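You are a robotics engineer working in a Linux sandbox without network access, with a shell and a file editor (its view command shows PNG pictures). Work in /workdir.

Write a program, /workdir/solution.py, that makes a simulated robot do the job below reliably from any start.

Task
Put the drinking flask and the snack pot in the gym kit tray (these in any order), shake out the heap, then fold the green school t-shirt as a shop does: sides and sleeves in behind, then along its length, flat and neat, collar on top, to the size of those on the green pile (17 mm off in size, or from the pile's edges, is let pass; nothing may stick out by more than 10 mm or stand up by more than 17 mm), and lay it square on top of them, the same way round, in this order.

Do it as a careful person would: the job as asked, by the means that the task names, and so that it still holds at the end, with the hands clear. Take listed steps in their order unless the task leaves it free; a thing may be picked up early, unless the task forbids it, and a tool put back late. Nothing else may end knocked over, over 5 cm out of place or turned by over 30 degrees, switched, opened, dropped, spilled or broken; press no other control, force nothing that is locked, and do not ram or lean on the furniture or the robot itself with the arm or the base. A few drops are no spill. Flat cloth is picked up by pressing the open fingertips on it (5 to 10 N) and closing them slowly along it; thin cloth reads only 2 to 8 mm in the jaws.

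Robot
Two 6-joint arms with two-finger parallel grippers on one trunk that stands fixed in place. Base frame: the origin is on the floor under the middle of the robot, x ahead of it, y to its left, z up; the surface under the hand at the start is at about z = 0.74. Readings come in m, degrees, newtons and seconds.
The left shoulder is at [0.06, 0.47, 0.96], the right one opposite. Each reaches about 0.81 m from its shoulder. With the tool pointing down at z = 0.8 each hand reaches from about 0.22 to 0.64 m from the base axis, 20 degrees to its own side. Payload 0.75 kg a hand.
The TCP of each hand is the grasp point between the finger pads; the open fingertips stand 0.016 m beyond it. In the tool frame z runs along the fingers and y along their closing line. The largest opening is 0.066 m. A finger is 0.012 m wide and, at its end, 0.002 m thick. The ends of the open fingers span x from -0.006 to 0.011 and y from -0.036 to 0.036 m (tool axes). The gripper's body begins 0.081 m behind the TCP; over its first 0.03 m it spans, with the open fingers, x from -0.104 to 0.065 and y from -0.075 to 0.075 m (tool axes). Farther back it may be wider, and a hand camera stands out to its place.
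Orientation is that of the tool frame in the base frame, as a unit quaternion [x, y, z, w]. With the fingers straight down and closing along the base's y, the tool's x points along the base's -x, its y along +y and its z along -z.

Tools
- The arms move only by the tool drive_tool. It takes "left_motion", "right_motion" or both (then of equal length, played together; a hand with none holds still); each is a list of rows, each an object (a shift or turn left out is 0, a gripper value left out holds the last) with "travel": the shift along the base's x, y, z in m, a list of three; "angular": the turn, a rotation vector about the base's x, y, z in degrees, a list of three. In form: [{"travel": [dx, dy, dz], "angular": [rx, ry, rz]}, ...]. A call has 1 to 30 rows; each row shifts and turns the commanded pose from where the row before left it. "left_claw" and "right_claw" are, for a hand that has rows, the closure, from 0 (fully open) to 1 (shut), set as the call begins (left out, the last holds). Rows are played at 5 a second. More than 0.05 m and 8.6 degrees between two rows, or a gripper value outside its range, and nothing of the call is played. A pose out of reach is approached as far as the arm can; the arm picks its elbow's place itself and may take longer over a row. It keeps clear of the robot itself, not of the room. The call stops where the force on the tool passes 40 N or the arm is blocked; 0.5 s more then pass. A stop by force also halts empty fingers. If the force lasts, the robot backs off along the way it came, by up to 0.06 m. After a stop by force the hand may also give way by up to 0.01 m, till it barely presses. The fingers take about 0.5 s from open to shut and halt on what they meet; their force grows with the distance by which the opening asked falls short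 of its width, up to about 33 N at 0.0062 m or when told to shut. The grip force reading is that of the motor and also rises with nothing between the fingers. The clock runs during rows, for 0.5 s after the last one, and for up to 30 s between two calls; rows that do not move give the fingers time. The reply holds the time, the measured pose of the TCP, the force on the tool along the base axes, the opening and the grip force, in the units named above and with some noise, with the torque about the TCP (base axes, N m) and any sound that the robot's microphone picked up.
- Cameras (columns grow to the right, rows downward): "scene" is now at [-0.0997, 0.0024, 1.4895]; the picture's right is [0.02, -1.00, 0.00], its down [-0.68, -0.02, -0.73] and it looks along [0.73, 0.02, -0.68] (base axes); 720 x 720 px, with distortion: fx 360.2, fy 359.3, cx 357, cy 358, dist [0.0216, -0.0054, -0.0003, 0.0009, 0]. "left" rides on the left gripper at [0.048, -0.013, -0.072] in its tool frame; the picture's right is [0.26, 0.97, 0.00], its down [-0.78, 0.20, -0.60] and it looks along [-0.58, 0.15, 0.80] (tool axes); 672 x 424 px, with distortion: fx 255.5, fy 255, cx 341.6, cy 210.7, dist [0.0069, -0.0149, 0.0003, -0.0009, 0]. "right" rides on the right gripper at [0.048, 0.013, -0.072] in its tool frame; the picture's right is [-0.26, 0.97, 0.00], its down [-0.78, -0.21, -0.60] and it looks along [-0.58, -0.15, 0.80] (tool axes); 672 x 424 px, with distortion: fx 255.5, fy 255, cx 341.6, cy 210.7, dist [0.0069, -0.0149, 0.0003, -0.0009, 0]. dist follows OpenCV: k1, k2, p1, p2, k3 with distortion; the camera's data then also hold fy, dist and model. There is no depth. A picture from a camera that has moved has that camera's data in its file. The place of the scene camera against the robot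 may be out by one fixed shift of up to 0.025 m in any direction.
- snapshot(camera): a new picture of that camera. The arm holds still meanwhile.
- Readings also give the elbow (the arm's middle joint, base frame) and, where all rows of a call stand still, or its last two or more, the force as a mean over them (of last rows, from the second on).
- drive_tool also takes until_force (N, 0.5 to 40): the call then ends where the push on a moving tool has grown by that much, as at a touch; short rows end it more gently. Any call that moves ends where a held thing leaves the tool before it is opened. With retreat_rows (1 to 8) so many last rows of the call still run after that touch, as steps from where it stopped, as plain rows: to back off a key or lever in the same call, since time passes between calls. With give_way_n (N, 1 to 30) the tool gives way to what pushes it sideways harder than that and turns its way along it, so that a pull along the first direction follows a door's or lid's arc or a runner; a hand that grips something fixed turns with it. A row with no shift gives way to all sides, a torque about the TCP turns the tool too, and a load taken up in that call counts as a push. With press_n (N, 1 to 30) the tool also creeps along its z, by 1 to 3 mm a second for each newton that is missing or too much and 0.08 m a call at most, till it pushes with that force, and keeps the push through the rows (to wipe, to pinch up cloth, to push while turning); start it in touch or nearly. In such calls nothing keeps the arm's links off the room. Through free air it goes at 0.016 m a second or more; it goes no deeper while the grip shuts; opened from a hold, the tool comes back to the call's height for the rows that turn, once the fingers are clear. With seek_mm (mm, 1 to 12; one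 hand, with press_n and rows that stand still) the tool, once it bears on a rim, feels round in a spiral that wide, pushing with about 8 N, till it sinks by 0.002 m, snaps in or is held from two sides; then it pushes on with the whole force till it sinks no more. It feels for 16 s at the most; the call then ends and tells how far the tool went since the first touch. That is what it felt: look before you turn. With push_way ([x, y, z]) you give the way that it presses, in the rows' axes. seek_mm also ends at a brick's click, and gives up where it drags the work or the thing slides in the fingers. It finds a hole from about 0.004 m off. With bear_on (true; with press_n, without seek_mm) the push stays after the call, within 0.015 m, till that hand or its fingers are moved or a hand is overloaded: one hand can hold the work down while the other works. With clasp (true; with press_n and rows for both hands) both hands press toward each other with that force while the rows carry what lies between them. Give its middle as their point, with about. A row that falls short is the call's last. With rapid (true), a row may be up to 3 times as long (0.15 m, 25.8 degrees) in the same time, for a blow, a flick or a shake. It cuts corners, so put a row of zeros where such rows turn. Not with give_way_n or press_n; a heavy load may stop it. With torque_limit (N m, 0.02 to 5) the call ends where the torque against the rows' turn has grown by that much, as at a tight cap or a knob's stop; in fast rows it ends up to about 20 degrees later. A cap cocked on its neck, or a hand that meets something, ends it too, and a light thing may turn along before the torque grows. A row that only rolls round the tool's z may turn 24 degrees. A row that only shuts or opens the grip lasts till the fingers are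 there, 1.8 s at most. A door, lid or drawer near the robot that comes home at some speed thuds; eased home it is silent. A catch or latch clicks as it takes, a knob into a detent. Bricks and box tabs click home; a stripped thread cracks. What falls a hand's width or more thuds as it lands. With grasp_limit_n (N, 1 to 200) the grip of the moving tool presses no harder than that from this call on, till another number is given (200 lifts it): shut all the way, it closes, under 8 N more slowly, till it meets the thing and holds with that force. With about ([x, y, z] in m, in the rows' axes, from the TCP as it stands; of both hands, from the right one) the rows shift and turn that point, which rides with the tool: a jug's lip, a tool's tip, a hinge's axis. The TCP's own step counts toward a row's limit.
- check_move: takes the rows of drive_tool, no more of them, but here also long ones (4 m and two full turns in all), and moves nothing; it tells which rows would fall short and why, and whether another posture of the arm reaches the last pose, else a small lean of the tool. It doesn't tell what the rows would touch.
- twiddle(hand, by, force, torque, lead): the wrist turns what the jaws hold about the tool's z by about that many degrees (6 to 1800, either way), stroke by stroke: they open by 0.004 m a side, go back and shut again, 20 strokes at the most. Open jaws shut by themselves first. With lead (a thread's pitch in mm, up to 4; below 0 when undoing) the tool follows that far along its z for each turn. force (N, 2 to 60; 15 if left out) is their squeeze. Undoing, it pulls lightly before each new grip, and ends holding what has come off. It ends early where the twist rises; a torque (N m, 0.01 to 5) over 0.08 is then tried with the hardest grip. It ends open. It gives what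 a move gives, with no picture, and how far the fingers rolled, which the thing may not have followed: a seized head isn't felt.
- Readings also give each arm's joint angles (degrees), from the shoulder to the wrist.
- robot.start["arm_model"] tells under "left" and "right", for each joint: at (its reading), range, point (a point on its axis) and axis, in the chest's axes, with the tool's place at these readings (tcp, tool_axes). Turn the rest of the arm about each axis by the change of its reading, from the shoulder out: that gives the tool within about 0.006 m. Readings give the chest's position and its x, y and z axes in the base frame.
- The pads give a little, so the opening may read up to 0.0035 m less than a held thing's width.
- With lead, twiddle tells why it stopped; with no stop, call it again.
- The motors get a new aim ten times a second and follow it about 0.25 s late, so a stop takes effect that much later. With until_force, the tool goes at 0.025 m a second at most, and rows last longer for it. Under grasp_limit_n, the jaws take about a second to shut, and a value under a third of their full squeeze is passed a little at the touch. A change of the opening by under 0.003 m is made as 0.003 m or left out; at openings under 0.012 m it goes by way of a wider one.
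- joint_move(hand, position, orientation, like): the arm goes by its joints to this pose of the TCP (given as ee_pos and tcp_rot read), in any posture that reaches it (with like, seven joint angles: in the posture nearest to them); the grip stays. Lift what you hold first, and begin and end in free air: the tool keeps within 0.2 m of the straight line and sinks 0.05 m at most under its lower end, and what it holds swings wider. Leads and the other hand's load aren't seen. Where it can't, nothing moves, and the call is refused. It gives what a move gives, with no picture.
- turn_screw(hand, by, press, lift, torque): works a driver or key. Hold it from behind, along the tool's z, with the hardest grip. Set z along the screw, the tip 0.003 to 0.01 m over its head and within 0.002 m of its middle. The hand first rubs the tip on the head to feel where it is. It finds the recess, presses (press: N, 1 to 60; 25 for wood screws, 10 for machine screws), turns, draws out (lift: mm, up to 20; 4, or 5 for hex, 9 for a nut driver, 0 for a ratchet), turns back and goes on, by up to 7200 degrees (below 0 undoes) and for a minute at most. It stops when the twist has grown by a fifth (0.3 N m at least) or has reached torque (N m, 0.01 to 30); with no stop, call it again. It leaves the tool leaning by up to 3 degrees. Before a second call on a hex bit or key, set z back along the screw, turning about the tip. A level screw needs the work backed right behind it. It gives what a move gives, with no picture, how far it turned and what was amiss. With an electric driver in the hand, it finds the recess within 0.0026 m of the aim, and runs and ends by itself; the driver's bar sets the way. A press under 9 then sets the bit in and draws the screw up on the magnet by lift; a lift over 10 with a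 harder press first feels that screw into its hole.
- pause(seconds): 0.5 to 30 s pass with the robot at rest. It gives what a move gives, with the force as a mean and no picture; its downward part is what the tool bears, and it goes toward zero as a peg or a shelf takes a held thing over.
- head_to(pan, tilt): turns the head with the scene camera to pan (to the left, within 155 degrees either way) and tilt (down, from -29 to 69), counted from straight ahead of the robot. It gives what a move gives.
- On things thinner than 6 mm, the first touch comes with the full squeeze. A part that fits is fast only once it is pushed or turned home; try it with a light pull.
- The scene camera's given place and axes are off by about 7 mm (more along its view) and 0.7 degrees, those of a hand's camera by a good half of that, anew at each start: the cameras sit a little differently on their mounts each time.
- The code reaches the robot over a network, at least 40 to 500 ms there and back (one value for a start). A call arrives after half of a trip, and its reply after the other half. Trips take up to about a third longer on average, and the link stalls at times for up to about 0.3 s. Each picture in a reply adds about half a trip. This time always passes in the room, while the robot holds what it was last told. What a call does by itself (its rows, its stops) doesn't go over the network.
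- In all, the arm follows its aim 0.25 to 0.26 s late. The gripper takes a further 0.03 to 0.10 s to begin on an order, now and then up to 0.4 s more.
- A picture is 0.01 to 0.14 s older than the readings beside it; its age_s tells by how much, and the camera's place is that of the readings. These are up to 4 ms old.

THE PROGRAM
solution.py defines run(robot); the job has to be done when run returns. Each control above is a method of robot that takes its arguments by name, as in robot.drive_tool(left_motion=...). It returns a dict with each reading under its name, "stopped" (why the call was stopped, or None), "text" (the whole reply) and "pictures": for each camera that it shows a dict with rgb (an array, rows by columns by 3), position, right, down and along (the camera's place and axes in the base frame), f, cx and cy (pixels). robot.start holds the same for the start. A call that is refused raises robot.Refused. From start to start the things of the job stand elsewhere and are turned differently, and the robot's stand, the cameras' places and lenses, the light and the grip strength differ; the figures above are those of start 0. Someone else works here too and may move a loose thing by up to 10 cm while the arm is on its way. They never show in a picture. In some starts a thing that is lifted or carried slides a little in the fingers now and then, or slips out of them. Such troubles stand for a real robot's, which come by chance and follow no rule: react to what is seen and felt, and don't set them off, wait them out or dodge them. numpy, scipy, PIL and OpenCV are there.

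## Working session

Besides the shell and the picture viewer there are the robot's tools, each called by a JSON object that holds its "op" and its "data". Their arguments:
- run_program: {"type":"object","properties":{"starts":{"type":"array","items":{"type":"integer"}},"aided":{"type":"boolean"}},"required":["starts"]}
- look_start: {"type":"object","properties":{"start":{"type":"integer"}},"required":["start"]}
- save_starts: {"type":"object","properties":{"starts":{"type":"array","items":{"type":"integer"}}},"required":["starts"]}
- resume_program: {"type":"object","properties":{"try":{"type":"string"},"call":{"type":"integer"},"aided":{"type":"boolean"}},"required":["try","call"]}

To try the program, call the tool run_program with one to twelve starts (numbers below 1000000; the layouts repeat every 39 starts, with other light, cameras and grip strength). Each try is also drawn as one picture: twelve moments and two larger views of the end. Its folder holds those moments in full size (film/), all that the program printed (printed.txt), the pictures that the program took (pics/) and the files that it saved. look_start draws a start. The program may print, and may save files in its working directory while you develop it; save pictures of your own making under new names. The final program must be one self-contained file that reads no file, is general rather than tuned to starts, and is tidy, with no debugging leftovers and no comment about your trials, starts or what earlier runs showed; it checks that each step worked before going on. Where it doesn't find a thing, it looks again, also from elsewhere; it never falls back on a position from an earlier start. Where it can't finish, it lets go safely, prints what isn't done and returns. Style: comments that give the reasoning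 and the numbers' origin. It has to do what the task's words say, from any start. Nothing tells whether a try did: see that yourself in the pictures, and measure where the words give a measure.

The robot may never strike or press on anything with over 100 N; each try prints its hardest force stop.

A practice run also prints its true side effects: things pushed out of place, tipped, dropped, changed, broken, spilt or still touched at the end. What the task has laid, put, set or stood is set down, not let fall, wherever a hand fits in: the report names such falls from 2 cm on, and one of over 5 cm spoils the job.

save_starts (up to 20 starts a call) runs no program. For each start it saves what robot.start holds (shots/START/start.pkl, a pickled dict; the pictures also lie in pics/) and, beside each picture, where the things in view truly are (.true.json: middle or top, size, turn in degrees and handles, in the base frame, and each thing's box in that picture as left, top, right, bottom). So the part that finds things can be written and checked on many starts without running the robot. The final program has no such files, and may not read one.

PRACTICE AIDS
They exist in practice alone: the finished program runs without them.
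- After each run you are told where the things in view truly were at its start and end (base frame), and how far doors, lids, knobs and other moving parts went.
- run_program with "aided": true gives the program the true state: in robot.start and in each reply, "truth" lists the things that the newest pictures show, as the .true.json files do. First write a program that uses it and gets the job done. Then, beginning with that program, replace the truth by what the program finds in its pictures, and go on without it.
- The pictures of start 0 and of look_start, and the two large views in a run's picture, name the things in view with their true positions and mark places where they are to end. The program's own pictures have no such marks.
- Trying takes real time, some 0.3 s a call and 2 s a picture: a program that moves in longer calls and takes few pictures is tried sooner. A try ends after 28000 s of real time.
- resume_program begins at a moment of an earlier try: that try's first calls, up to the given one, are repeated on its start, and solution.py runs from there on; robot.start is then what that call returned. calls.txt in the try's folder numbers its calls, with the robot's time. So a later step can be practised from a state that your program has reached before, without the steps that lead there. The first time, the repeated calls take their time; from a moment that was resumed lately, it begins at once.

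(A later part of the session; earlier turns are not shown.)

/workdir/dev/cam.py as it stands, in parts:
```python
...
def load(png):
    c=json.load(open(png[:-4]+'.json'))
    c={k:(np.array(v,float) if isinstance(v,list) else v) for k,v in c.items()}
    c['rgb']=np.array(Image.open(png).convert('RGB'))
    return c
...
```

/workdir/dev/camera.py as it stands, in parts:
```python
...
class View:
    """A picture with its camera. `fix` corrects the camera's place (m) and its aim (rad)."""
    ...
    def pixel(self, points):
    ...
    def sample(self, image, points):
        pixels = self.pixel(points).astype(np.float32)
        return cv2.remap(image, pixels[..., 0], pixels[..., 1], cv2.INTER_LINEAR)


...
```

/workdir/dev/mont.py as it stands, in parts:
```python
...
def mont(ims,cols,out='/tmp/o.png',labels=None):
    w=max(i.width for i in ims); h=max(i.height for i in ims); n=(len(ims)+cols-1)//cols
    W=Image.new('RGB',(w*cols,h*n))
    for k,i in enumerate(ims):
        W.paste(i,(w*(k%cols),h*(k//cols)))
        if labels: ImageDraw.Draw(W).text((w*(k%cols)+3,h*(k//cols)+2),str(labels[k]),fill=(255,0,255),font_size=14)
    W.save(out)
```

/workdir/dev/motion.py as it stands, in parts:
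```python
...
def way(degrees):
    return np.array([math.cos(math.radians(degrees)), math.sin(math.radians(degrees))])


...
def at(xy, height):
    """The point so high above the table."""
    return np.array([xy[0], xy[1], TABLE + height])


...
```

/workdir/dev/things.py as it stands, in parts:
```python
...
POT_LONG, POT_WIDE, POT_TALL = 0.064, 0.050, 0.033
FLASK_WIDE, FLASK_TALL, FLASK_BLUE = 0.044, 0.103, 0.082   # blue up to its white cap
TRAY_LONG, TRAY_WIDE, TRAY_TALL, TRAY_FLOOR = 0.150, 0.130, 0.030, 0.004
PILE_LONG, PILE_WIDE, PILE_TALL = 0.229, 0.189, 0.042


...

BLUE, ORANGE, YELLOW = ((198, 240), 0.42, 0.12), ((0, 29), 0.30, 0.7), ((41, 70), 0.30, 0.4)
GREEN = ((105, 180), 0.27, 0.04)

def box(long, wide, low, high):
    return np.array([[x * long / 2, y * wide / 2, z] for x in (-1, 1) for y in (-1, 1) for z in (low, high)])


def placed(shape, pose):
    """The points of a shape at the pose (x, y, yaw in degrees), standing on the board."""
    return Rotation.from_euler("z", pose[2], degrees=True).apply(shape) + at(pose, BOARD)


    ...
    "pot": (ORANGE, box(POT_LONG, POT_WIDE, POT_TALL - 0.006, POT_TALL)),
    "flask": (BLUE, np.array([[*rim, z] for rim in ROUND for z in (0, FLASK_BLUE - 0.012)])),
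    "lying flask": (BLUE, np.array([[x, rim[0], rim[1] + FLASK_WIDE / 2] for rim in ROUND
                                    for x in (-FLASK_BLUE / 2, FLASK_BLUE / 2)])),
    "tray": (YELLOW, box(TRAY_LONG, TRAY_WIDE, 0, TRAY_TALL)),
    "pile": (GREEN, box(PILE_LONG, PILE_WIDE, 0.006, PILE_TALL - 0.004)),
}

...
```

View /workdir/start0/pics/000_scene.png

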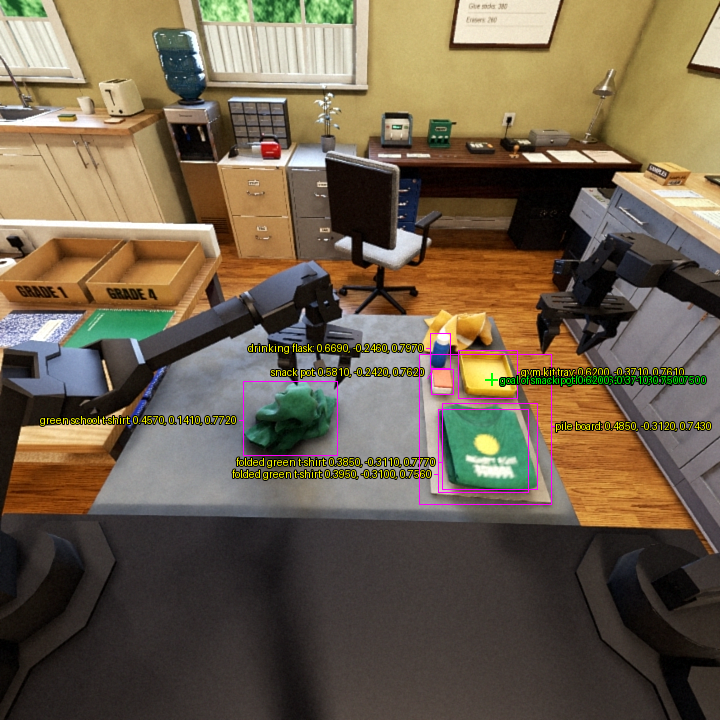

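```bash
cd /workdir; cat dev/t_th.py; cat dev/cam.py; cat dev/mont.py; cat dev/fake.py; cat dev/lib0.py; cat dev/e3.py; ls runs/005_start0 runs/005_start0/pics runs/006_start0/pics; cat shots/0/pics/000_scene.true.json
```

```text
import sys,glob,pickle,json,time; sys.path.insert(0,'dev')
import cam; from mont import *
exec(''.join(open(f'dev/{f}.py').read() for f in ('motion','camera','things')))
np.set_printoptions(precision=1,suppress=True,linewidth=200)
N={'pot':'snack pot','flask':'drinking flask','tray':'gym kit tray','pile':'folded green t-shirt'}
ims=[]
for s in (0,2,4,5,8,11):
    P=pickle.load(open(f'runs/006_start{s}/pics.pkl','rb')); fix=pickle.load(open(f'/tmp/fix{s}.pkl','rb'))
    V=View(cam.load(f'runs/006_start{s}/pics/'+P[0]['file']),fix); g=table_grey(V); o=''; t0=time.time()
    im=cv2.resize(V.rgb,None,fx=2,fy=2,interpolation=cv2.INTER_CUBIC)
    for n in N:
        p,q=locate(V,g,n); T=[x for p_ in P for x in p_['truth'] if x['name']==N[n]]; t=max(T,key=lambda x:x['centre'][2])
        o+=f" {n} {(p[:2]-t['centre'][:2])*1000} {wrap(p[2]-t['yaw']-90,180):.1f} q={q:.2f}"
        cv2.polylines(im,[cv2.convexHull((V.pixel(placed(SHAPES[n][1],p))*2+.5).astype(np.float32)).astype(np.int32)],True,(255,0,255),1)
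    print(s,o,'lying %.2f'%locate(V,g,'lying flask')[1],'%.1fs'%(time.time()-t0))
    u=(V.pixel(at([.5,-.32],0))*2).astype(int); ims.append(Image.fromarray(im[u[1]-200:u[1]+180,u[0]-140:u[0]+160]))
    V=View(cam.load(f'runs/006_start{s}/pics/'+P[-2]['file']))
    print('   hand',[(n,(locate(V,g,n)[0]*[1000,1000,1]),round(locate(V,g,n)[1],2)) for n in ('pot','flask')])
mont(ims,6)
Q=[]
for s in range(39):
    V=View(cam.load(f'shots/{s}/pics/000_scene.png')); g=table_grey(V)
    r=[locate(V,g,n) for n in N]; Q.append([x[1] for x in r]+[np.linalg.norm(r[0][0][:2]-r[1][0][:2]),np.linalg.norm(r[0][0][:2]-r[2][0][:2]),np.linalg.norm(r[0][0][:2]-r[3][0][:2])])
np.set_printoptions(precision=3); print(np.percentile(Q,[0,10,50,90,100],axis=0))
import numpy as np, cv2, json, pickle
from PIL import Image
def load(png):
    c=json.load(open(png[:-4]+'.json'))
    c={k:(np.array(v,float) if isinstance(v,list) else v) for k,v in c.items()}
    c['rgb']=np.array(Image.open(png).convert('RGB'))
    return c
def project(c,P):
    P=np.asarray(P,float); d=P-c['position']
    z=d@c['along']; x=d@c['right']/z; y=d@c['down']/z
    k1,k2,p1,p2,k3=c['dist']; r=x*x+y*y; g=1+k1*r+k2*r*r+k3*r**3
    return np.stack([c['f']*(x*g+2*p1*x*y+p2*(r+2*x*x))+c['cx'], c['fy']*(y*g+p1*(r+2*y*y)+2*p2*x*y)+c['cy']],-1)
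def ortho(c,z=0.74,x=(0.1,1.0),y=(-0.6,0.65),res=0.001):
    X,Y=np.meshgrid(np.arange(x[1],x[0],-res),np.arange(y[1],y[0],-res),indexing='ij')
    uv=project(c,np.stack([X,Y,np.full_like(X,z)],-1)).astype(np.float32)
    return cv2.remap(c['rgb'],uv[...,0],uv[...,1],cv2.INTER_CUBIC)
def grid(im,x=(0.1,1.0),y=(-0.6,0.65),res=0.001):
    im=im.copy()
    for gx in np.arange(np.ceil(x[0]*10)/10,x[1],0.1):
        r=int(round((x[1]-gx)/res)); cv2.line(im,(0,r),(im.shape[1],r),(255,255,255),1); cv2.putText(im,'%.1f'%gx,(2,r-2),0,0.5,(255,255,0),1)
    for gy in np.arange(np.ceil(y[0]*10)/10,y[1],0.1):
        r=int(round((y[1]-gy)/res)); cv2.line(im,(r,0),(r,im.shape[0]),(255,255,255),1); cv2.putText(im,'%.1f'%gy,(r+2,14),0,0.5,(255,255,0),1)
    return im
import sys
from PIL import Image, ImageDraw
def mont(ims,cols,out='/tmp/o.png',labels=None):
    w=max(i.width for i in ims); h=max(i.height for i in ims); n=(len(ims)+cols-1)//cols
    W=Image.new('RGB',(w*cols,h*n))
    for k,i in enumerate(ims):
        W.paste(i,(w*(k%cols),h*(k//cols)))
        if labels: ImageDraw.Draw(W).text((w*(k%cols)+3,h*(k//cols)+2),str(labels[k]),fill=(255,0,255),font_size=14)
    W.save(out)
"""kinematic stand-in, to catch refusals and reach errors before spending simulator time"""
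import numpy as np, pickle
from scipy.spatial.transform import Rotation as Ro
class Fake:
    class Refused(Exception): pass
    def __init__(s,start=0,pic=None):
        s.start=pickle.load(open(f'/workdir/shots/{start}/start.pkl','rb')); s.r=dict(s.start); s.pic=pic; s.n=0
    def _r(s): s.r=dict(s.r); s.r['text']=''; s.n+=1; return s.r
    def head_to(s,**k): return s._r()
    def pause(s,**k): return s._r()
    def snapshot(s,camera): return dict(pictures={camera:s.pic or s.start['pictures'][camera]})
    def drive_tool(s,**k):
        f=3 if k.get('rapid') else 1; s.r=dict(s.r)
        for h in ('left','right'):
            if h+'_motion' not in k: continue
            m=k[h+'_motion']; assert 1<=len(m)<=30
            p=np.array(s.r[h+'_ee_pos']); R=Ro.from_quat(s.r[h+'_tcp_rot'])
            for row in m:
                assert np.linalg.norm(row['travel'])<=0.05*f and np.linalg.norm(row['angular'])<=8.6*f,row
                p=p+row['travel']; R=Ro.from_rotvec(row['angular'],degrees=True)*R
            s.r[h+'_ee_pos']=list(p); s.r[h+'_tcp_rot']=list(R.as_quat())
            if h+'_claw' in k: s.r[h+'_width']=max(0.066*(1-k[h+'_claw']),0.003)
        s.r['clock']+=len(m)*0.2+0.8
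        return s._r()
import time, math, pickle
import numpy as np, cv2
from scipy.spatial.transform import Rotation as Rot
TABLE=0.74; TIP=0.016
SH={'left':np.array([0.06,0.47,0.96]),'right':np.array([0.06,-0.47,0.96])}
DOWN=Rot.from_quat([0,1,0,0])
def tool(yaw=0.,lean=0.,toward=0.):
    """fingers down, turned by yaw about z, then leant so that they point towards heading 'toward'"""
    t=math.radians(toward)
    return Rot.from_rotvec(np.array([math.sin(t),-math.cos(t),0])*math.radians(lean))*Rot.from_euler('z',yaw,degrees=True)*DOWN
def heading(h,p):
    return math.degrees(math.atan2(p[1]-SH[h][1],p[0]-SH[h][0]))
def reach(h,p,R):
    return np.linalg.norm(np.asarray(p)-R.apply([0,0,0.2])-SH[h])
def out(h,p,roll=0.,least=0.,lim=0.585):
    """tool in the arm's plane, leant outwards as far as the reach needs"""
    a=heading(h,p)
    for lean in range(int(least),130,2):
        R=tool(a+roll,lean,a)
        if reach(h,p,R)<=lim: return R
    print('unreachable',h,p); return R
class Bot:
    def __init__(s,robot):
        s.r=robot; s.last=robot.start; s.t0=time.time(); s.cmd={}
        s.truth=robot.start.get('truth')
        if 'left_ee_pos' not in s.last: s.last=robot.pause(seconds=0.5)
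        for h in SH: s.cmd[h]=s.pose(h)
    def pose(s,h): return np.array(s.last[h+'_ee_pos'],float),Rot.from_quat(s.last[h+'_tcp_rot'])
    def log(s,tag,hands=SH):
        r=s.last; o='[%4.0f|%5.1f] %-9s'%(time.time()-s.t0,r['clock'],tag)
        for h in hands:
            p,R=s.pose(h)
            o+=' %s p=%s e=%s a=%.1f F=%s w=%.1f'%(h[0].upper(),np.round(p,3),np.round((p-s.cmd[h][0])*1000).astype(int),np.degrees((R*s.cmd[h][1].inv()).magnitude()),np.round(r[h+'_contact_force']).astype(int),r[h+'_width']*1000)
        if r['stopped']: o+=' STOP '+str(r['stopped'])
        ex=[l for l in r['text'].split('\n') if not l.startswith(('left_','right_','clock','chest','head','left joints allow','right joints allow'))]
        print(o,*ex,flush=True)
    def go(s,tag='',left=None,right=None,v=0.22,claw=None,n=None,still=0,**kw):
        """left/right: lists of (p,R) way points, same count"""
        W={h:w for h,w in (('left',left),('right',right)) if w is not None}
        W={h:([w] if isinstance(w,tuple) else w) for h,w in W.items()}
        k=3 if kw.get('rapid') else 1
        rows={h:[] for h in W}; cur=dict(s.cmd)
        for i in range(max(len(w) for w in W.values())):
            D={}
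            for h,w in W.items():
                p,R=w[min(i,len(w)-1)]
                p=cur[h][0] if p is None else np.array(p,float); R=cur[h][1] if R is None else R
                D[h]=(p-cur[h][0],np.degrees((R*cur[h][1].inv()).as_rotvec())); cur[h]=(p,R)
            m=max([1]+[math.ceil(np.linalg.norm(d)/min(v*0.2,0.049*k)) for d,a in D.values()]+[math.ceil(np.linalg.norm(a)/(8.4*k)) for d,a in D.values()])
            if n: m=max(m,n[i] if isinstance(n,list) else n)
            for h,(d,a) in D.items(): rows[h]+=[dict(travel=(d/m).tolist(),angular=(a/m).tolist())]*m
        for h in W: rows[h]+=[dict(travel=[0,0,0])]*still
        N=len(next(iter(rows.values())))
        for i in range(0,N,30):
            a={h+'_motion':rows[h][i:i+30] for h in W}
            if claw is not None:
                for h in W:
                    c=claw.get(h) if isinstance(claw,dict) else claw
                    if c is not None: a[h+'_claw']=c
            s.last=s.r.drive_tool(**a,**kw)
            if s.last['stopped']: break
        s.cmd=cur
        s.log(tag,W)
        if s.last['stopped'] or 'press_n' in kw:
            for h in W: s.cmd[h]=s.pose(h)
        return s.last
    def grip(s,hands,c,n=3,**kw):
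        return s.go('grip',**{h:(None,None) for h in hands},claw=c,n=n,**kw)
    def snap(s,cam='scene'):
        r=s.r.snapshot(camera=cam); s.truth=r.get('truth') or s.truth
        t=s.shirt()
        print('snap',cam,t and (t['own_corners'],t.get('neck'),t['lies_open'],t['top_z']),flush=True)
        return r['pictures'][cam]
    def shirt(s):
        t=[x for x in (s.truth or []) if x['name']=='green school t-shirt']
        return t[0] if t else None
import os
START=int(os.getcwd().split('start')[-1].split('_')[0]) if 'start' in os.getcwd() else 0
def project(c,P):
    P=np.asarray(P,float); d=P-c['position']
    z=d@c['along']; x=d@c['right']/z; y=d@c['down']/z
    k1,k2,p1,p2,k3=c['dist']; r=x*x+y*y; g=1+k1*r+k2*r*r+k3*r**3
    return np.stack([c['f']*(x*g+2*p1*x*y+p2*(r+2*x*x))+c['cx'], c['fy']*(y*g+p1*(r+2*y*y)+2*p2*x*y)+c['cy']],-1)
RES=0.002
GX,GY=np.meshgrid(np.arange(0.92,0.18,-RES),np.arange(0.54,-0.50,-RES),indexing='ij')
def ortho(c,z=0.745):
    uv=project(c,np.stack([GX,GY,np.full_like(GX,z)],-1)).astype(np.float32)
    return cv2.remap(c['rgb'],uv[...,0],uv[...,1],cv2.INTER_LINEAR)
def green(im):
    f=cv2.GaussianBlur(im.astype(np.float32),(0,0),0.8)+6
    return (f[...,1]>1.25*f[...,0])&(f[...,1]>1.04*f[...,2])
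def cloth(c,z=0.745):
    from scipy import ndimage as ni
    m=green(ortho(c,z))&(GY>-0.19)&(GY<0.52)
    m=ni.binary_opening(m,iterations=1); l,n=ni.label(m)
    m=l==1+np.argmax(np.bincount(l.ravel())[1:])
    return ni.binary_fill_holes(m)
def tipof(m,d,inset=0.02):
    P=np.stack([GX[m],GY[m]],1); t=P[np.argmax(P@d)]
    c=P[np.linalg.norm(P-t,axis=1)<0.04].mean(0); u=(c-t)/np.linalg.norm(c-t)
    return t+u*inset,math.degrees(math.atan2(u[1],u[0]))
def pinch_pose(h,xy,yaw,z=TABLE):
    """closing line at yaw+90; leans about the closing line as the reach needs"""
    a=heading(h,xy); yaw=(yaw-a+90)%180-90+a
    for k in np.linspace(0,1,7):
        y=yaw+(a-yaw)*k
        for lean in range(0,46,3):
            R=tool(y,lean,y); p=np.array([xy[0],xy[1],z])-R.apply([0,0,TIP])
            if reach(h,p,R)<=0.59 and reach(h,p+[0,0,0.06],R)<=0.597: return p,R
    print('pinch out of reach',h,xy); return p,R
UP=np.array([0,0,1.])
def pinch(b,T,press=0.004,other={}):
    P={h:pinch_pose(h,*t) for h,t in T.items()}
    b.go('over',**{h:[(p+UP*0.08,R),(p+UP*0.02,R),(p-UP*press,R)] for h,(p,R) in P.items()},claw=0,n=[1,2,3])
    b.grip(list(T),1,n=1)
    return P
def hi(h,p,roll=0.,least=0.):
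    return (np.array(p,float),out(h,p,roll,least))
def roll_of(b,h):
    """roll of the commanded tool against the arm's plane"""
    p,R=b.cmd[h]; y=R.apply([0,1,0]); return (math.degrees(math.atan2(y[1],y[0]))-90-heading(h,p)+180)%360-180
PARK={'left':(np.array([0.33,0.40,1.0]),tool(0)),'right':(np.array([0.33,-0.40,1.0]),tool(0))}
def letgo(b,hands):
    b.grip(hands,0.3,n=1)
    b.go('park',**{h:[(b.cmd[h][0]+UP*0.07,None),PARK[h]] for h in hands},claw=0)
def shake(b,hands,amp=0.1,times=2):
    b.go('shake',**{h:[(b.cmd[h][0]-UP*amp,None),(None,None),(b.cmd[h][0],None),(None,None)]*times for h in hands},v=0.7,rapid=True)
def lay1(b,h,a,e,top=1.27):
    """lift by one hand over a, then draw it out to e"""
    a=np.array(a);e=np.array(e); r=roll_of(b,h); L=np.linalg.norm(e-a)
    def at(s,z): return hi(h,[*(a+(e-a)*s),z],r)
    b.go('lift',**{h:[(b.cmd[h][0]+UP*0.1,None),at(0,top)]})
    shake(b,[h],times=1)
    b.go('lay',**{h:[at(0.1,1.17),at(0.5,0.95),at(0.8,0.83),at(1,0.79)]})
def lay2(b,W,yc=0.06,top=1.2,x0=0.60,x1=0.27):
    r={h:roll_of(b,h) for h in SH}
    def at(h,x,z): return hi(h,[x,yc+W/2*(1 if h=='left' else -1),z],r[h])
    b.go('lift',**{h:[(b.cmd[h][0]+UP*0.1,None),at(h,0.48,top)] for h in SH})
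    shake(b,list(SH),times=1)
    b.snap()
    b.go('lay',**{h:[at(h,x0,top-0.04),at(h,x0-0.02,top-0.12),at(h,0.42,0.88),at(h,x1+0.03,0.80),at(h,x1,0.775)] for h in SH})
def run(robot):
    b=Bot(robot); print(time.ctime())
    b.last=robot.head_to(pan=6,tilt=45)
    b.go('park',left=PARK['left'],right=PARK['right'])
    c=b.snap()
    if START<4 or START==4:
        t=b.shirt(); ce=np.array(t['centre']); oc=np.array(t['own_corners'])
        i=2+int(np.argmax(np.linalg.norm(oc[2:,:2]-ce[:2],axis=1)))
        q=oc[i,:2]; d=ce[:2]-q; d/=np.linalg.norm(d)
        pinch(b,{'left':(q+d*0.005,math.degrees(math.atan2(d[1],d[0]))+90)})
        lay1(b,'left',[0.40,-0.06],[0.40,0.42])
        b.snap(); q=np.array(b.shirt()['own_corners'])[5-i,:2]
        pinch(b,{'right':(q+[0,0.008],90)})
        lay2(b,0.40)
        letgo(b,list(SH)); b.snap()
        b.go('look',left=([0.40,0.10,1.08],tool(0,20,180))); b.snap('left')
    else:
        m=cloth(c,0.755); q,a=tipof(m,np.array([0,1.]),0.015)
        pinch(b,{'left':(q,a+90)})
        lay1(b,'left',[0.40,-0.06],[0.40,0.38])
        letgo(b,['left'])
        m=cloth(b.snap()); q,a=tipof(m,np.array([0,-1.]))
        pinch(b,{'right':(q,a)})
        lay1(b,'right',[0.36,0.20],[0.42,-0.12])
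        m=cloth(b.snap()); q,a=tipof(m,np.array([0,1.]))
        pinch(b,{'left':(q,a)})
        W=np.linalg.norm(q-b.cmd['right'][0][:2]); print('W',W)
        lay2(b,max(W+0.02,0.42),yc=0.08,top=1.12)
        letgo(b,list(SH)); b.snap()
    print(time.ctime())
runs/005_start0:
calls.txt
film
film.png
pics
printed.txt
solution.py

runs/005_start0/pics:
000_left.json
000_left.png
000_right.json
000_right.png
000_scene.json
000_scene.png
003_scene.json
003_scene.png

runs/006_start0/pics:
000_left.json
000_left.png
000_right.json
000_right.png
000_scene.json
000_scene.png
003_scene.json
003_scene.png
005_scene.json
005_scene.png
007_scene.json
007_scene.png
009_scene.json
009_scene.png
011_scene.json
011_scene.png
013_scene.json
013_scene.png
015_scene.json
015_scene.png
017_right.json
017_right.png
018_scene.json
018_scene.png
020_right.json
020_right.png
022_right.json
022_right.png
{"time_s": 0.0, "things": [{"name": "drinking flask", "centre": [0.669, -0.246, 0.797], "size": [0.044, 0.044, 0.103], "yaw": -93.0, "tilt": 0, "foot_top_z": [0.746, 0.849], "box": [430, 333, 450, 368]}, {"name": "gym tray", "top": [0.62, -0.371, 0.75], "size": [0.124, 0.144], "yaw": -93.0}, {"name": "snack pot", "centre": [0.581, -0.242, 0.762], "size": [0.05, 0.064, 0.033], "yaw": -93.0, "tilt": 0, "foot_top_z": [0.746, 0.779], "box": [431, 369, 453, 394]}, {"name": "green school t-shirt", "centre": [0.457, 0.141, 0.772], "corners": [[0.358, 0.185, 0.742], [0.528, 0.041, 0.744], [0.558, 0.09, 0.744], [0.409, 0.258, 0.748]], "top_z": 0.851, "own_corners": [[0.536, 0.145, 0.741], [0.464, 0.137, 0.741], [0.408, 0.239, 0.741], [0.512, 0.064, 0.741]], "lies_open": 0.21, "neck": [0.373, 0.163, 0.745], "box": [243, 381, 337, 455]}, {"name": "folded green t-shirt", "centre": [0.385, -0.311, 0.777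], "size": [0.189, 0.229, 0.021], "yaw": -92.0, "tilt": 0, "foot_top_z": [0.767, 0.788], "box": [442, 403, 537, 489]}, {"name": "folded green t-shirt", "centre": [0.395, -0.31, 0.756], "size": [0.189, 0.229, 0.021], "yaw": -94.0, "tilt": 0, "foot_top_z": [0.744, 0.768], "box": [438, 409, 528, 492]}, {"name": "pile board", "centre": [0.485, -0.312, 0.743], "size": [0.25, 0.44, 0.006], "yaw": -93.0, "tilt": 0, "foot_top_z": [0.74, 0.746], "box": [419, 354, 551, 504]}, {"name": "gym kit tray", "centre": [0.62, -0.371, 0.761], "size": [0.13, 0.15, 0.03], "yaw": -93.0, "tilt": 0, "foot_top_z": [0.746, 0.776], "box": [458, 350, 517, 398]}]}
```

```bash
cd /workdir; ls /tmp/fix*.pkl; cat > /tmp/z.py <<'E'
import sys,pickle; sys.path.insert(0,'dev')
import cam; from mont import *
exec(''.join(open(f'dev/{f}.py').read() for f in ('motion','camera','things')))
N={'pot':'snack pot','flask':'drinking flask','tray':'gym kit tray','pile':'folded green t-shirt'}
ims=[]
for s in (0,4,8):
    P=pickle.load(open(f'runs/006_start{s}/pics.pkl','rb')); fix=pickle.load(open(f'/tmp/fix{s}.pkl','rb'))
    V=View(cam.load(f'runs/006_start{s}/pics/'+P[0]['file']),fix)
    K=4
    im=cv2.resize(V.rgb,None,fx=K,fy=K,interpolation=cv2.INTER_CUBIC)
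    for n in N:
        T=[x for p_ in P for x in p_['truth'] if x['name']==N[n]]; t=max(T,key=lambda x:x['centre'][2])
        p=[*t['centre'][:2],t['yaw']+90]
        for q in V.pixel(placed(SHAPES[n][1],p)): cv2.circle(im,tuple((q*K+(K-1)/2).astype(int)),2,(255,0,255),-1)
    u=(V.pixel(at([.5,-.32],0))*K).astype(int); ims.append(Image.fromarray(im[u[1]-400:u[1]+360,u[0]-280:u[0]+320]))
mont(ims,3)
E
python3 /tmp/z.py
```

```text
/tmp/fix0.pkl
/tmp/fix11.pkl
/tmp/fix2.pkl
/tmp/fix4.pkl
/tmp/fix5.pkl
/tmp/fix8.pkl
```

View /tmp/o.png

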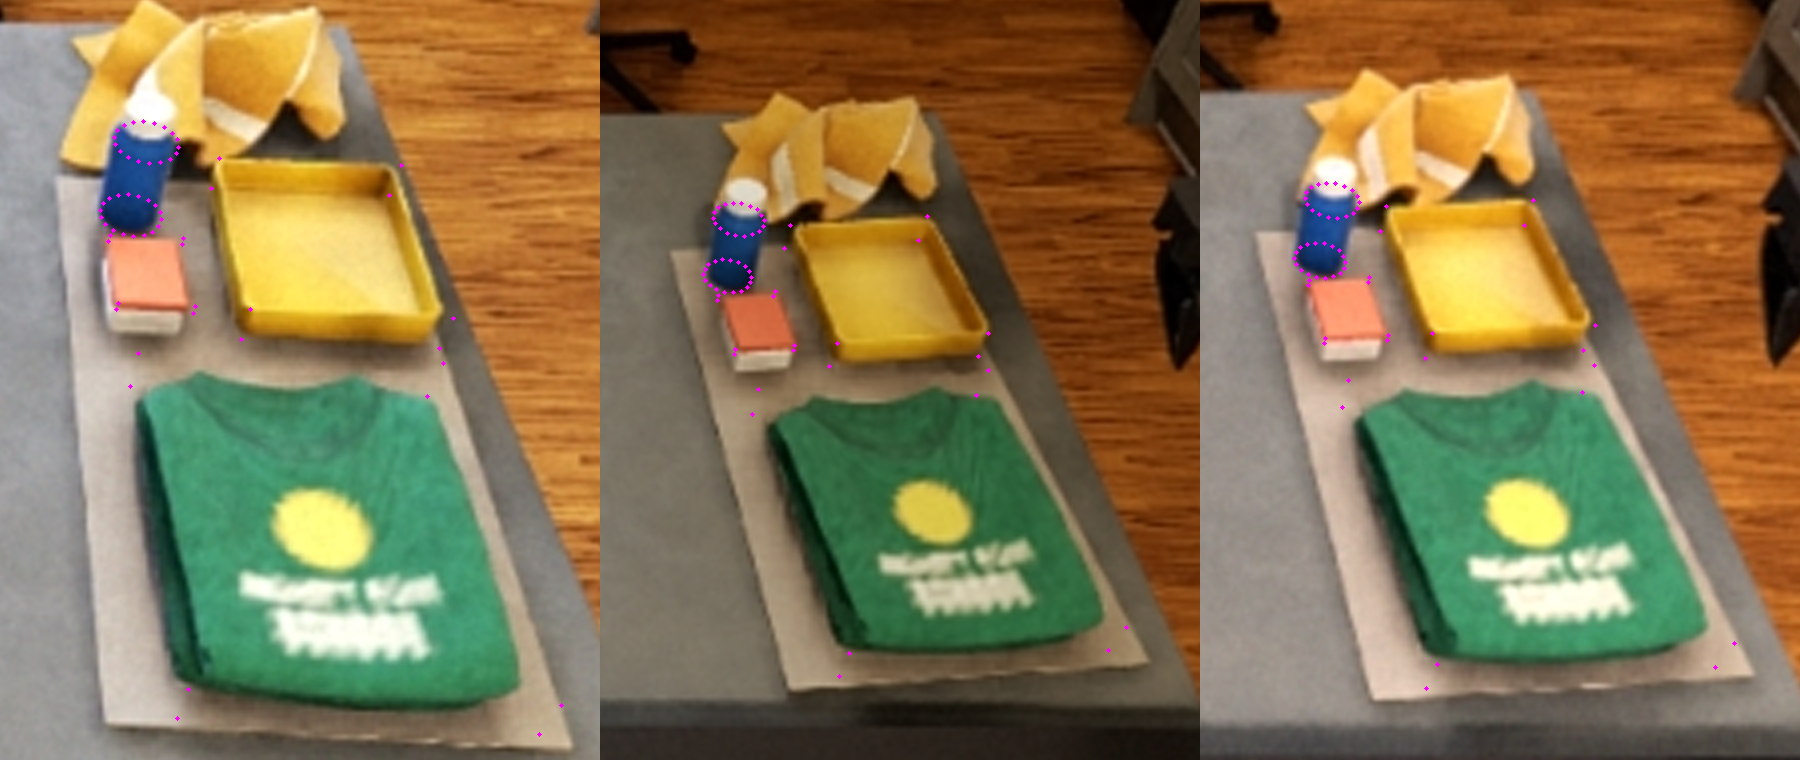

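```bash
cd /workdir; cat > /tmp/z.py <<'E'
import sys,pickle; sys.path.insert(0,'dev')
import cam; from mont import *
exec(''.join(open(f'dev/{f}.py').read() for f in ('motion','camera','things')))
N={'pot':'snack pot','flask':'drinking flask','tray':'gym kit tray','pile':'folded green t-shirt'}
ims=[]
def own(V,p,z,K=2):
    u,v=np.meshgrid(np.arange(.14,-.14,-.001/K),np.arange(.13,-.13,-.001/K),indexing='ij')
    P=placed(np.stack([u,v,np.full_like(u,z)],-1).reshape(-1,3),p).reshape(*u.shape,3)
    im=V.sample(V.rgb,P).astype(float)
    return im
def gr(im,K=2):
    im=np.ascontiguousarray(im.clip(0,255).astype(np.uint8))
    for k in range(-12,13,2):
        im[(140-k*10)*K,::3]=(255,0,255) if k%10==0 else 255; im[::3,(130-k*10)*K]=(255,0,255) if k%10==0 else 255
    return Image.fromarray(im)
A=[];B=[];C=[]
for s in (0,2,4,5,8,11):
    P=pickle.load(open(f'runs/006_start{s}/pics.pkl','rb')); fix=pickle.load(open(f'/tmp/fix{s}.pkl','rb'))
    V=View(cam.load(f'runs/006_start{s}/pics/'+P[0]['file']),fix)
    def pose(n):
        T=[x for p_ in P for x in p_['truth'] if x['name']==N[n]]; t=max(T,key=lambda x:x['centre'][2]); return [*t['centre'][:2],t['yaw']+90]
    A.append(own(V,pose('pile'),0.040)); B.append(own(V,pose('tray'),0.03))
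    H=View(cam.load(f'runs/006_start{s}/pics/'+P[-1]['file'])); C.append(own(H,pose('pile'),0.04))
mont([gr(np.mean(A,0)),gr(np.mean(B,0)),gr(C[0]),gr(A[0]),gr(A[2]),gr(C[2])],3)
E
python3 /tmp/z.py
```

```text
(no output)
```

View /tmp/o.png

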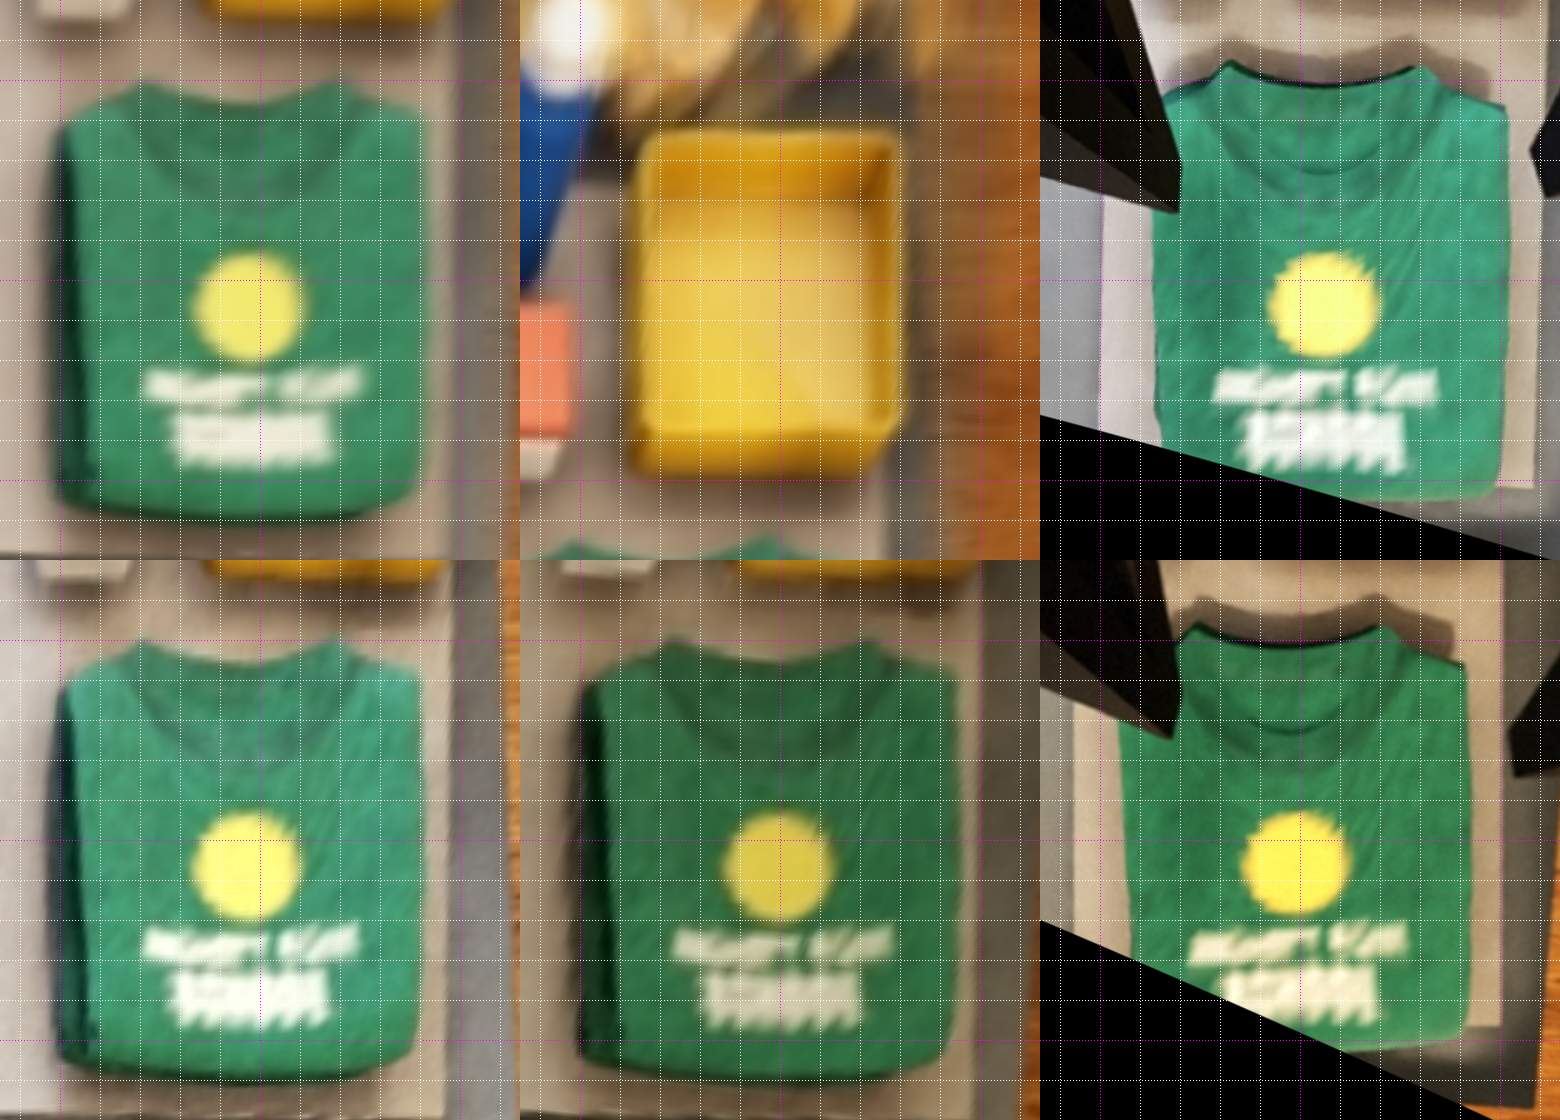

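```bash
cd /workdir; grep -v "pic " runs/006_start0/log.txt | cut -c1-220; grep -v "pic " runs/006_start4/log.txt | cut -c1-220; sed -n 1,40p runs/005_start4/printed.txt | cut -c1-260
```

```text
[   2|  3.5] run          L [0.329 0.397 0.985] e=[-1 -3  5] l=1 F=[ 9 -2  2] w=66.1 R [ 0.331 -0.42   0.982] e=[1 1 2] l=0 F=[7 1 2] w=66.1
[   7|  7.2] run          L [0.3  0.36 0.77] e=[ 0  0 10] l=1 F=[2 0 3] w=66.1 R [ 0.302 -0.082  0.765] e=[ 2 -2  5] l=1 F=[1 2 4] w=66.1
[  11| 10.6] run          L [0.619 0.359 0.766] e=[-1 -1  6] l=1 F=[2 0 3] w=66.1 R [ 0.597 -0.095  0.756] e=[-3 -5 -4] l=19 F=[-15 -11   3] w=66.1
[  14| 12.7] run          L [0.618 0.359 0.768] e=[-2 -1  8] l=1 F=[2 0 2] w=0.0 R [ 0.599 -0.093  0.762] e=[-1 -3  2] l=20 F=[0 0 3] w=0.0
[  19| 16.2] run          L [0.299 0.36  0.77 ] e=[-1  0 10] l=1 F=[2 0 4] w=0.0 R [ 0.3   -0.079  0.766] e=[0 1 6] l=1 F=[0 2 3] w=0.0
[  23| 19.6] run          L [0.3   0.36  0.771] e=[ 0  0 11] l=1 F=[ 2 -1  4] w=0.0 R [ 0.299 -0.079  0.766] e=[-1  1  6] l=1 F=[1 2 3] w=0.0
[  28| 24.5] run          L [0.697 0.302 0.763] e=[-3  2  3] l=20 F=[3 0 3] w=0.0 R [ 0.639 -0.082  0.76 ] e=[-1 -2  0] l=31 F=[1 0 3] w=0.0
[  32| 27.8] run          L [0.335 0.403 0.986] e=[5 3 6] l=1 F=[ 7 -1  1] w=66.1 R [ 0.52  -0.242  0.901] e=[ 0 -2 -9] l=1 F=[15  7  0] w=66.1
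[  36| 29.7] run          R [ 0.579 -0.239  0.893] e=[-1  1  3] l=15 F=[-1  0  3] w=66.1
[  39| 31.9] run          R [ 0.452 -0.31   0.943] e=[2 0 3] l=30 F=[-14  -5  -2] w=66.1
[   3|  3.6] run          L [0.332 0.396 0.986] e=[ 2 -4  6] l=1 F=[ 7 -2  1] w=66.0 R [ 0.329 -0.422  0.981] e=[-1 -2  1] l=1 F=[9 1 2] w=66.0
[   7|  7.2] run          L [0.299 0.359 0.774] e=[-1 -1 14] l=1 F=[1 0 4] w=66.0 R [ 0.299 -0.08   0.765] e=[-1  0  5] l=1 F=[0 1 3] w=66.0
[  11| 10.6] run          L [0.618 0.362 0.765] e=[-2  2  5] l=1 F=[ 2 -1  3] w=66.0 R [ 0.597 -0.093  0.76 ] e=[-3 -3  0] l=20 F=[1 0 3] w=66.0
[  15| 12.9] run          L [0.617 0.362 0.762] e=[-3  2  2] l=1 F=[-7  2  3] w=0.0 R [ 0.597 -0.094  0.757] e=[-3 -4 -3] l=19 F=[-15 -10   3] w=0.0
[  19| 16.2] run          L [0.302 0.361 0.771] e=[ 2  1 11] l=1 F=[1 0 3] w=0.0 R [ 0.3   -0.083  0.764] e=[ 0 -3  4] l=0 F=[0 1 3] w=0.0
[  23| 19.6] run          L [0.3  0.36 0.77] e=[ 0  0 10] l=1 F=[ 1 -2  3] w=0.0 R [ 0.299 -0.081  0.762] e=[-1 -1  2] l=1 F=[0 2 4] w=0.0
[  29| 24.6] run          L [0.694 0.3   0.76 ] e=[-6  0  0] l=20 F=[-14   2   2] w=0.0 R [ 0.635 -0.084  0.756] e=[-5 -4 -4] l=30 F=[-8 -5  4] w=0.0
[  33| 27.8] run          L [0.334 0.403 0.984] e=[4 3 4] l=1 F=[ 5 -1  1] w=66.0 R [ 0.519 -0.24   0.897] e=[ -1   0 -13] l=1 F=[14  7 -1] w=65.8
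[  36| 29.4] run          R [ 0.577 -0.24   0.891] e=[-3  0  1] l=15 F=[0 0 3] w=65.8
[  39| 31.6] run          R [ 0.448 -0.309  0.938] e=[-2  1 -2] l=30 F=[7 3 0] w=65.8
Sat Dec 26 14:54:52 2026
[   9|  3.8] park      L p=[0.332 0.397 1.005] e=[ 3 -3  5] a=0.8 F=[ 7 -2  2] w=66.0 R p=[ 0.33  -0.401  1.001] e=[-1 -1  1] a=0.5 F=[9 1 2] w=66.0
snap scene None
Traceback (most recent call last):
  File "solution.py", line 148, in run
    t=b.shirt(); ce=np.array(t['centre']); oc=np.array(t['own_corners'])
                             ~^^^^^^^^^^
TypeError: 'NoneType' object is not subscriptable
```

```bash
cd /workdir; python3 - <<'E'
s=open('dev/things.py').read()
s=s.replace('''PILE_LONG, PILE_WIDE, PILE_TALL = 0.229, 0.189, 0.042
''','''PILE_LONG, PILE_WIDE, PILE_TALL = 0.214, 0.176, 0.042
''')
s=s.replace("((41, 70), 0.30, 0.4)","((37, 70), 0.30, 0.3)")
a=s.index('def box('); b=s.index('def placed')
s=s[:a]+'''def box(long, wide, low, high, radius=0.0):
    return np.array([[*(np.sign(way(angle)) * (long / 2 - radius, wide / 2 - radius) + way(angle) * radius), z]
                     for angle in range(15, 360, 30) for z in (low, high)])


'''+s[b:]
s=s.replace('''(0, FLASK_BLUE - 0.012)''','''(0, FLASK_BLUE)''').replace("0.044, 0.103, 0.082","0.044, 0.103, 0.072")
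s=s.replace('''box(TRAY_LONG, TRAY_WIDE, 0, TRAY_TALL)),''','''box(TRAY_LONG, TRAY_WIDE, 0, TRAY_TALL, 0.015)),''')
s=s.replace('''    "pile": (GREEN, box(PILE_LONG, PILE_WIDE, 0.006, PILE_TALL - 0.004)),
''','''    "pile": (GREEN, np.array([[x, y * side, z] for side in (1, -1) for z in (0.012, PILE_TALL - 0.002)
                              for x, y in ((0.102, 0.05), (0.085, 0.088), (-0.092, 0.084), (-0.105, 0.04))])),
''')
open('dev/things.py','w').write(s)
E
sed -i 's/p,q=locate(V,g,n);/p,q=locate(V,g,n,*(([.38,-.31],.15) if n=="pile" else ()));/; s/r=\[locate(V,g,n) for n in N\]/r=[locate(V,g,n,*(([.38,-.31],.15) if n=="pile" else ())) for n in N]/' dev/t_th.py; python3 dev/t_th.py
```

```text
0  pot [0.3 1.7] 2.9 q=0.67 flask [7.1 0.5] 5.4 q=0.48 tray [9.  1.2] 1.5 q=0.54 pile [-2.1  7. ] -0.2 q=0.63 lying 0.55 0.5s
   hand [('pot', array([ 579.3, -248. ,   -4.4]), np.float64(0.87)), ('flask', array([ 671. , -253.7,    2.8]), np.float64(0.74))]
2  pot [1.  3.5] 1.0 q=0.73 flask [5.9 1.6] 3.5 q=0.57 tray [ 3.6 -1.3] 0.5 q=0.53 pile [-3.6  6.4] -0.0 q=0.59 lying 0.61 0.4s
   hand [('pot', array([ 564.9, -245.7,    0.5]), np.float64(0.59)), ('flask', array([ 656.5, -246.6,    4. ]), np.float64(0.66))]
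4  pot [0.6 2.6] 1.9 q=0.39 flask [ 7.8 -3.1] -1.8 q=0.48 tray [  6.4 -10.9] 3.0 q=0.28 pile [-3.9 -0. ] -0.8 q=0.59 lying 0.51 0.4s
   hand [('pot', array([ 583.2, -218.5,  -12.5]), np.float64(0.32)), ('flask', array([ 645.3, -208. ,   19.1]), np.float64(0.6))]
5  pot [-0.3  3.5] 2.4 q=0.61 flask [6.2 3.3] 4.7 q=0.52 tray [7.9 2.4] 2.7 q=0.39 pile [-3.5  9.3] -0.3 q=0.64 lying 0.58 0.4s
   hand [('pot', array([ 578.5, -229.7,  -12.2]), np.float64(0.45)), ('flask', array([ 652.9, -228.4,   11.1]), np.float64(0.57))]
8  pot [1.1 1.1] 2.3 q=0.62 flask [7.6 0.6] -0.5 q=0.50 tray [ 7.6 -3.5] 2.3 q=0.44 pile [-2.6  2.1] -0.2 q=0.60 lying 0.53 0.4s
   hand [('pot', array([ 576.1, -229.8,    7.6]), np.float64(0.68)), ('flask', array([ 662.6, -217.1,   15.3]), np.float64(0.5))]
11  pot [-2.3  0.1] -0.4 q=0.58 flask [6.1 0.1] -13.0 q=0.48 tray [ 8.8 -2.4] 5.7 q=0.36 pile [-4.5  4.7] -0.1 q=0.54 lying 0.55 0.4s
   hand [('pot', array([ 576.2, -240.9,   -5. ]), np.float64(0.55)), ('flask', array([ 666.2, -247.8,   -0. ]), np.float64(0.58))]
[[0.282 0.329 0.133 0.517 0.092 0.131 0.205]
 [0.385 0.375 0.252 0.543 0.093 0.136 0.207]
 [0.587 0.449 0.338 0.588 0.095 0.14  0.212]
 [0.682 0.518 0.467 0.635 0.1   0.149 0.217]
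 [0.757 0.53  0.564 0.653 0.88  0.962 0.853]]
```

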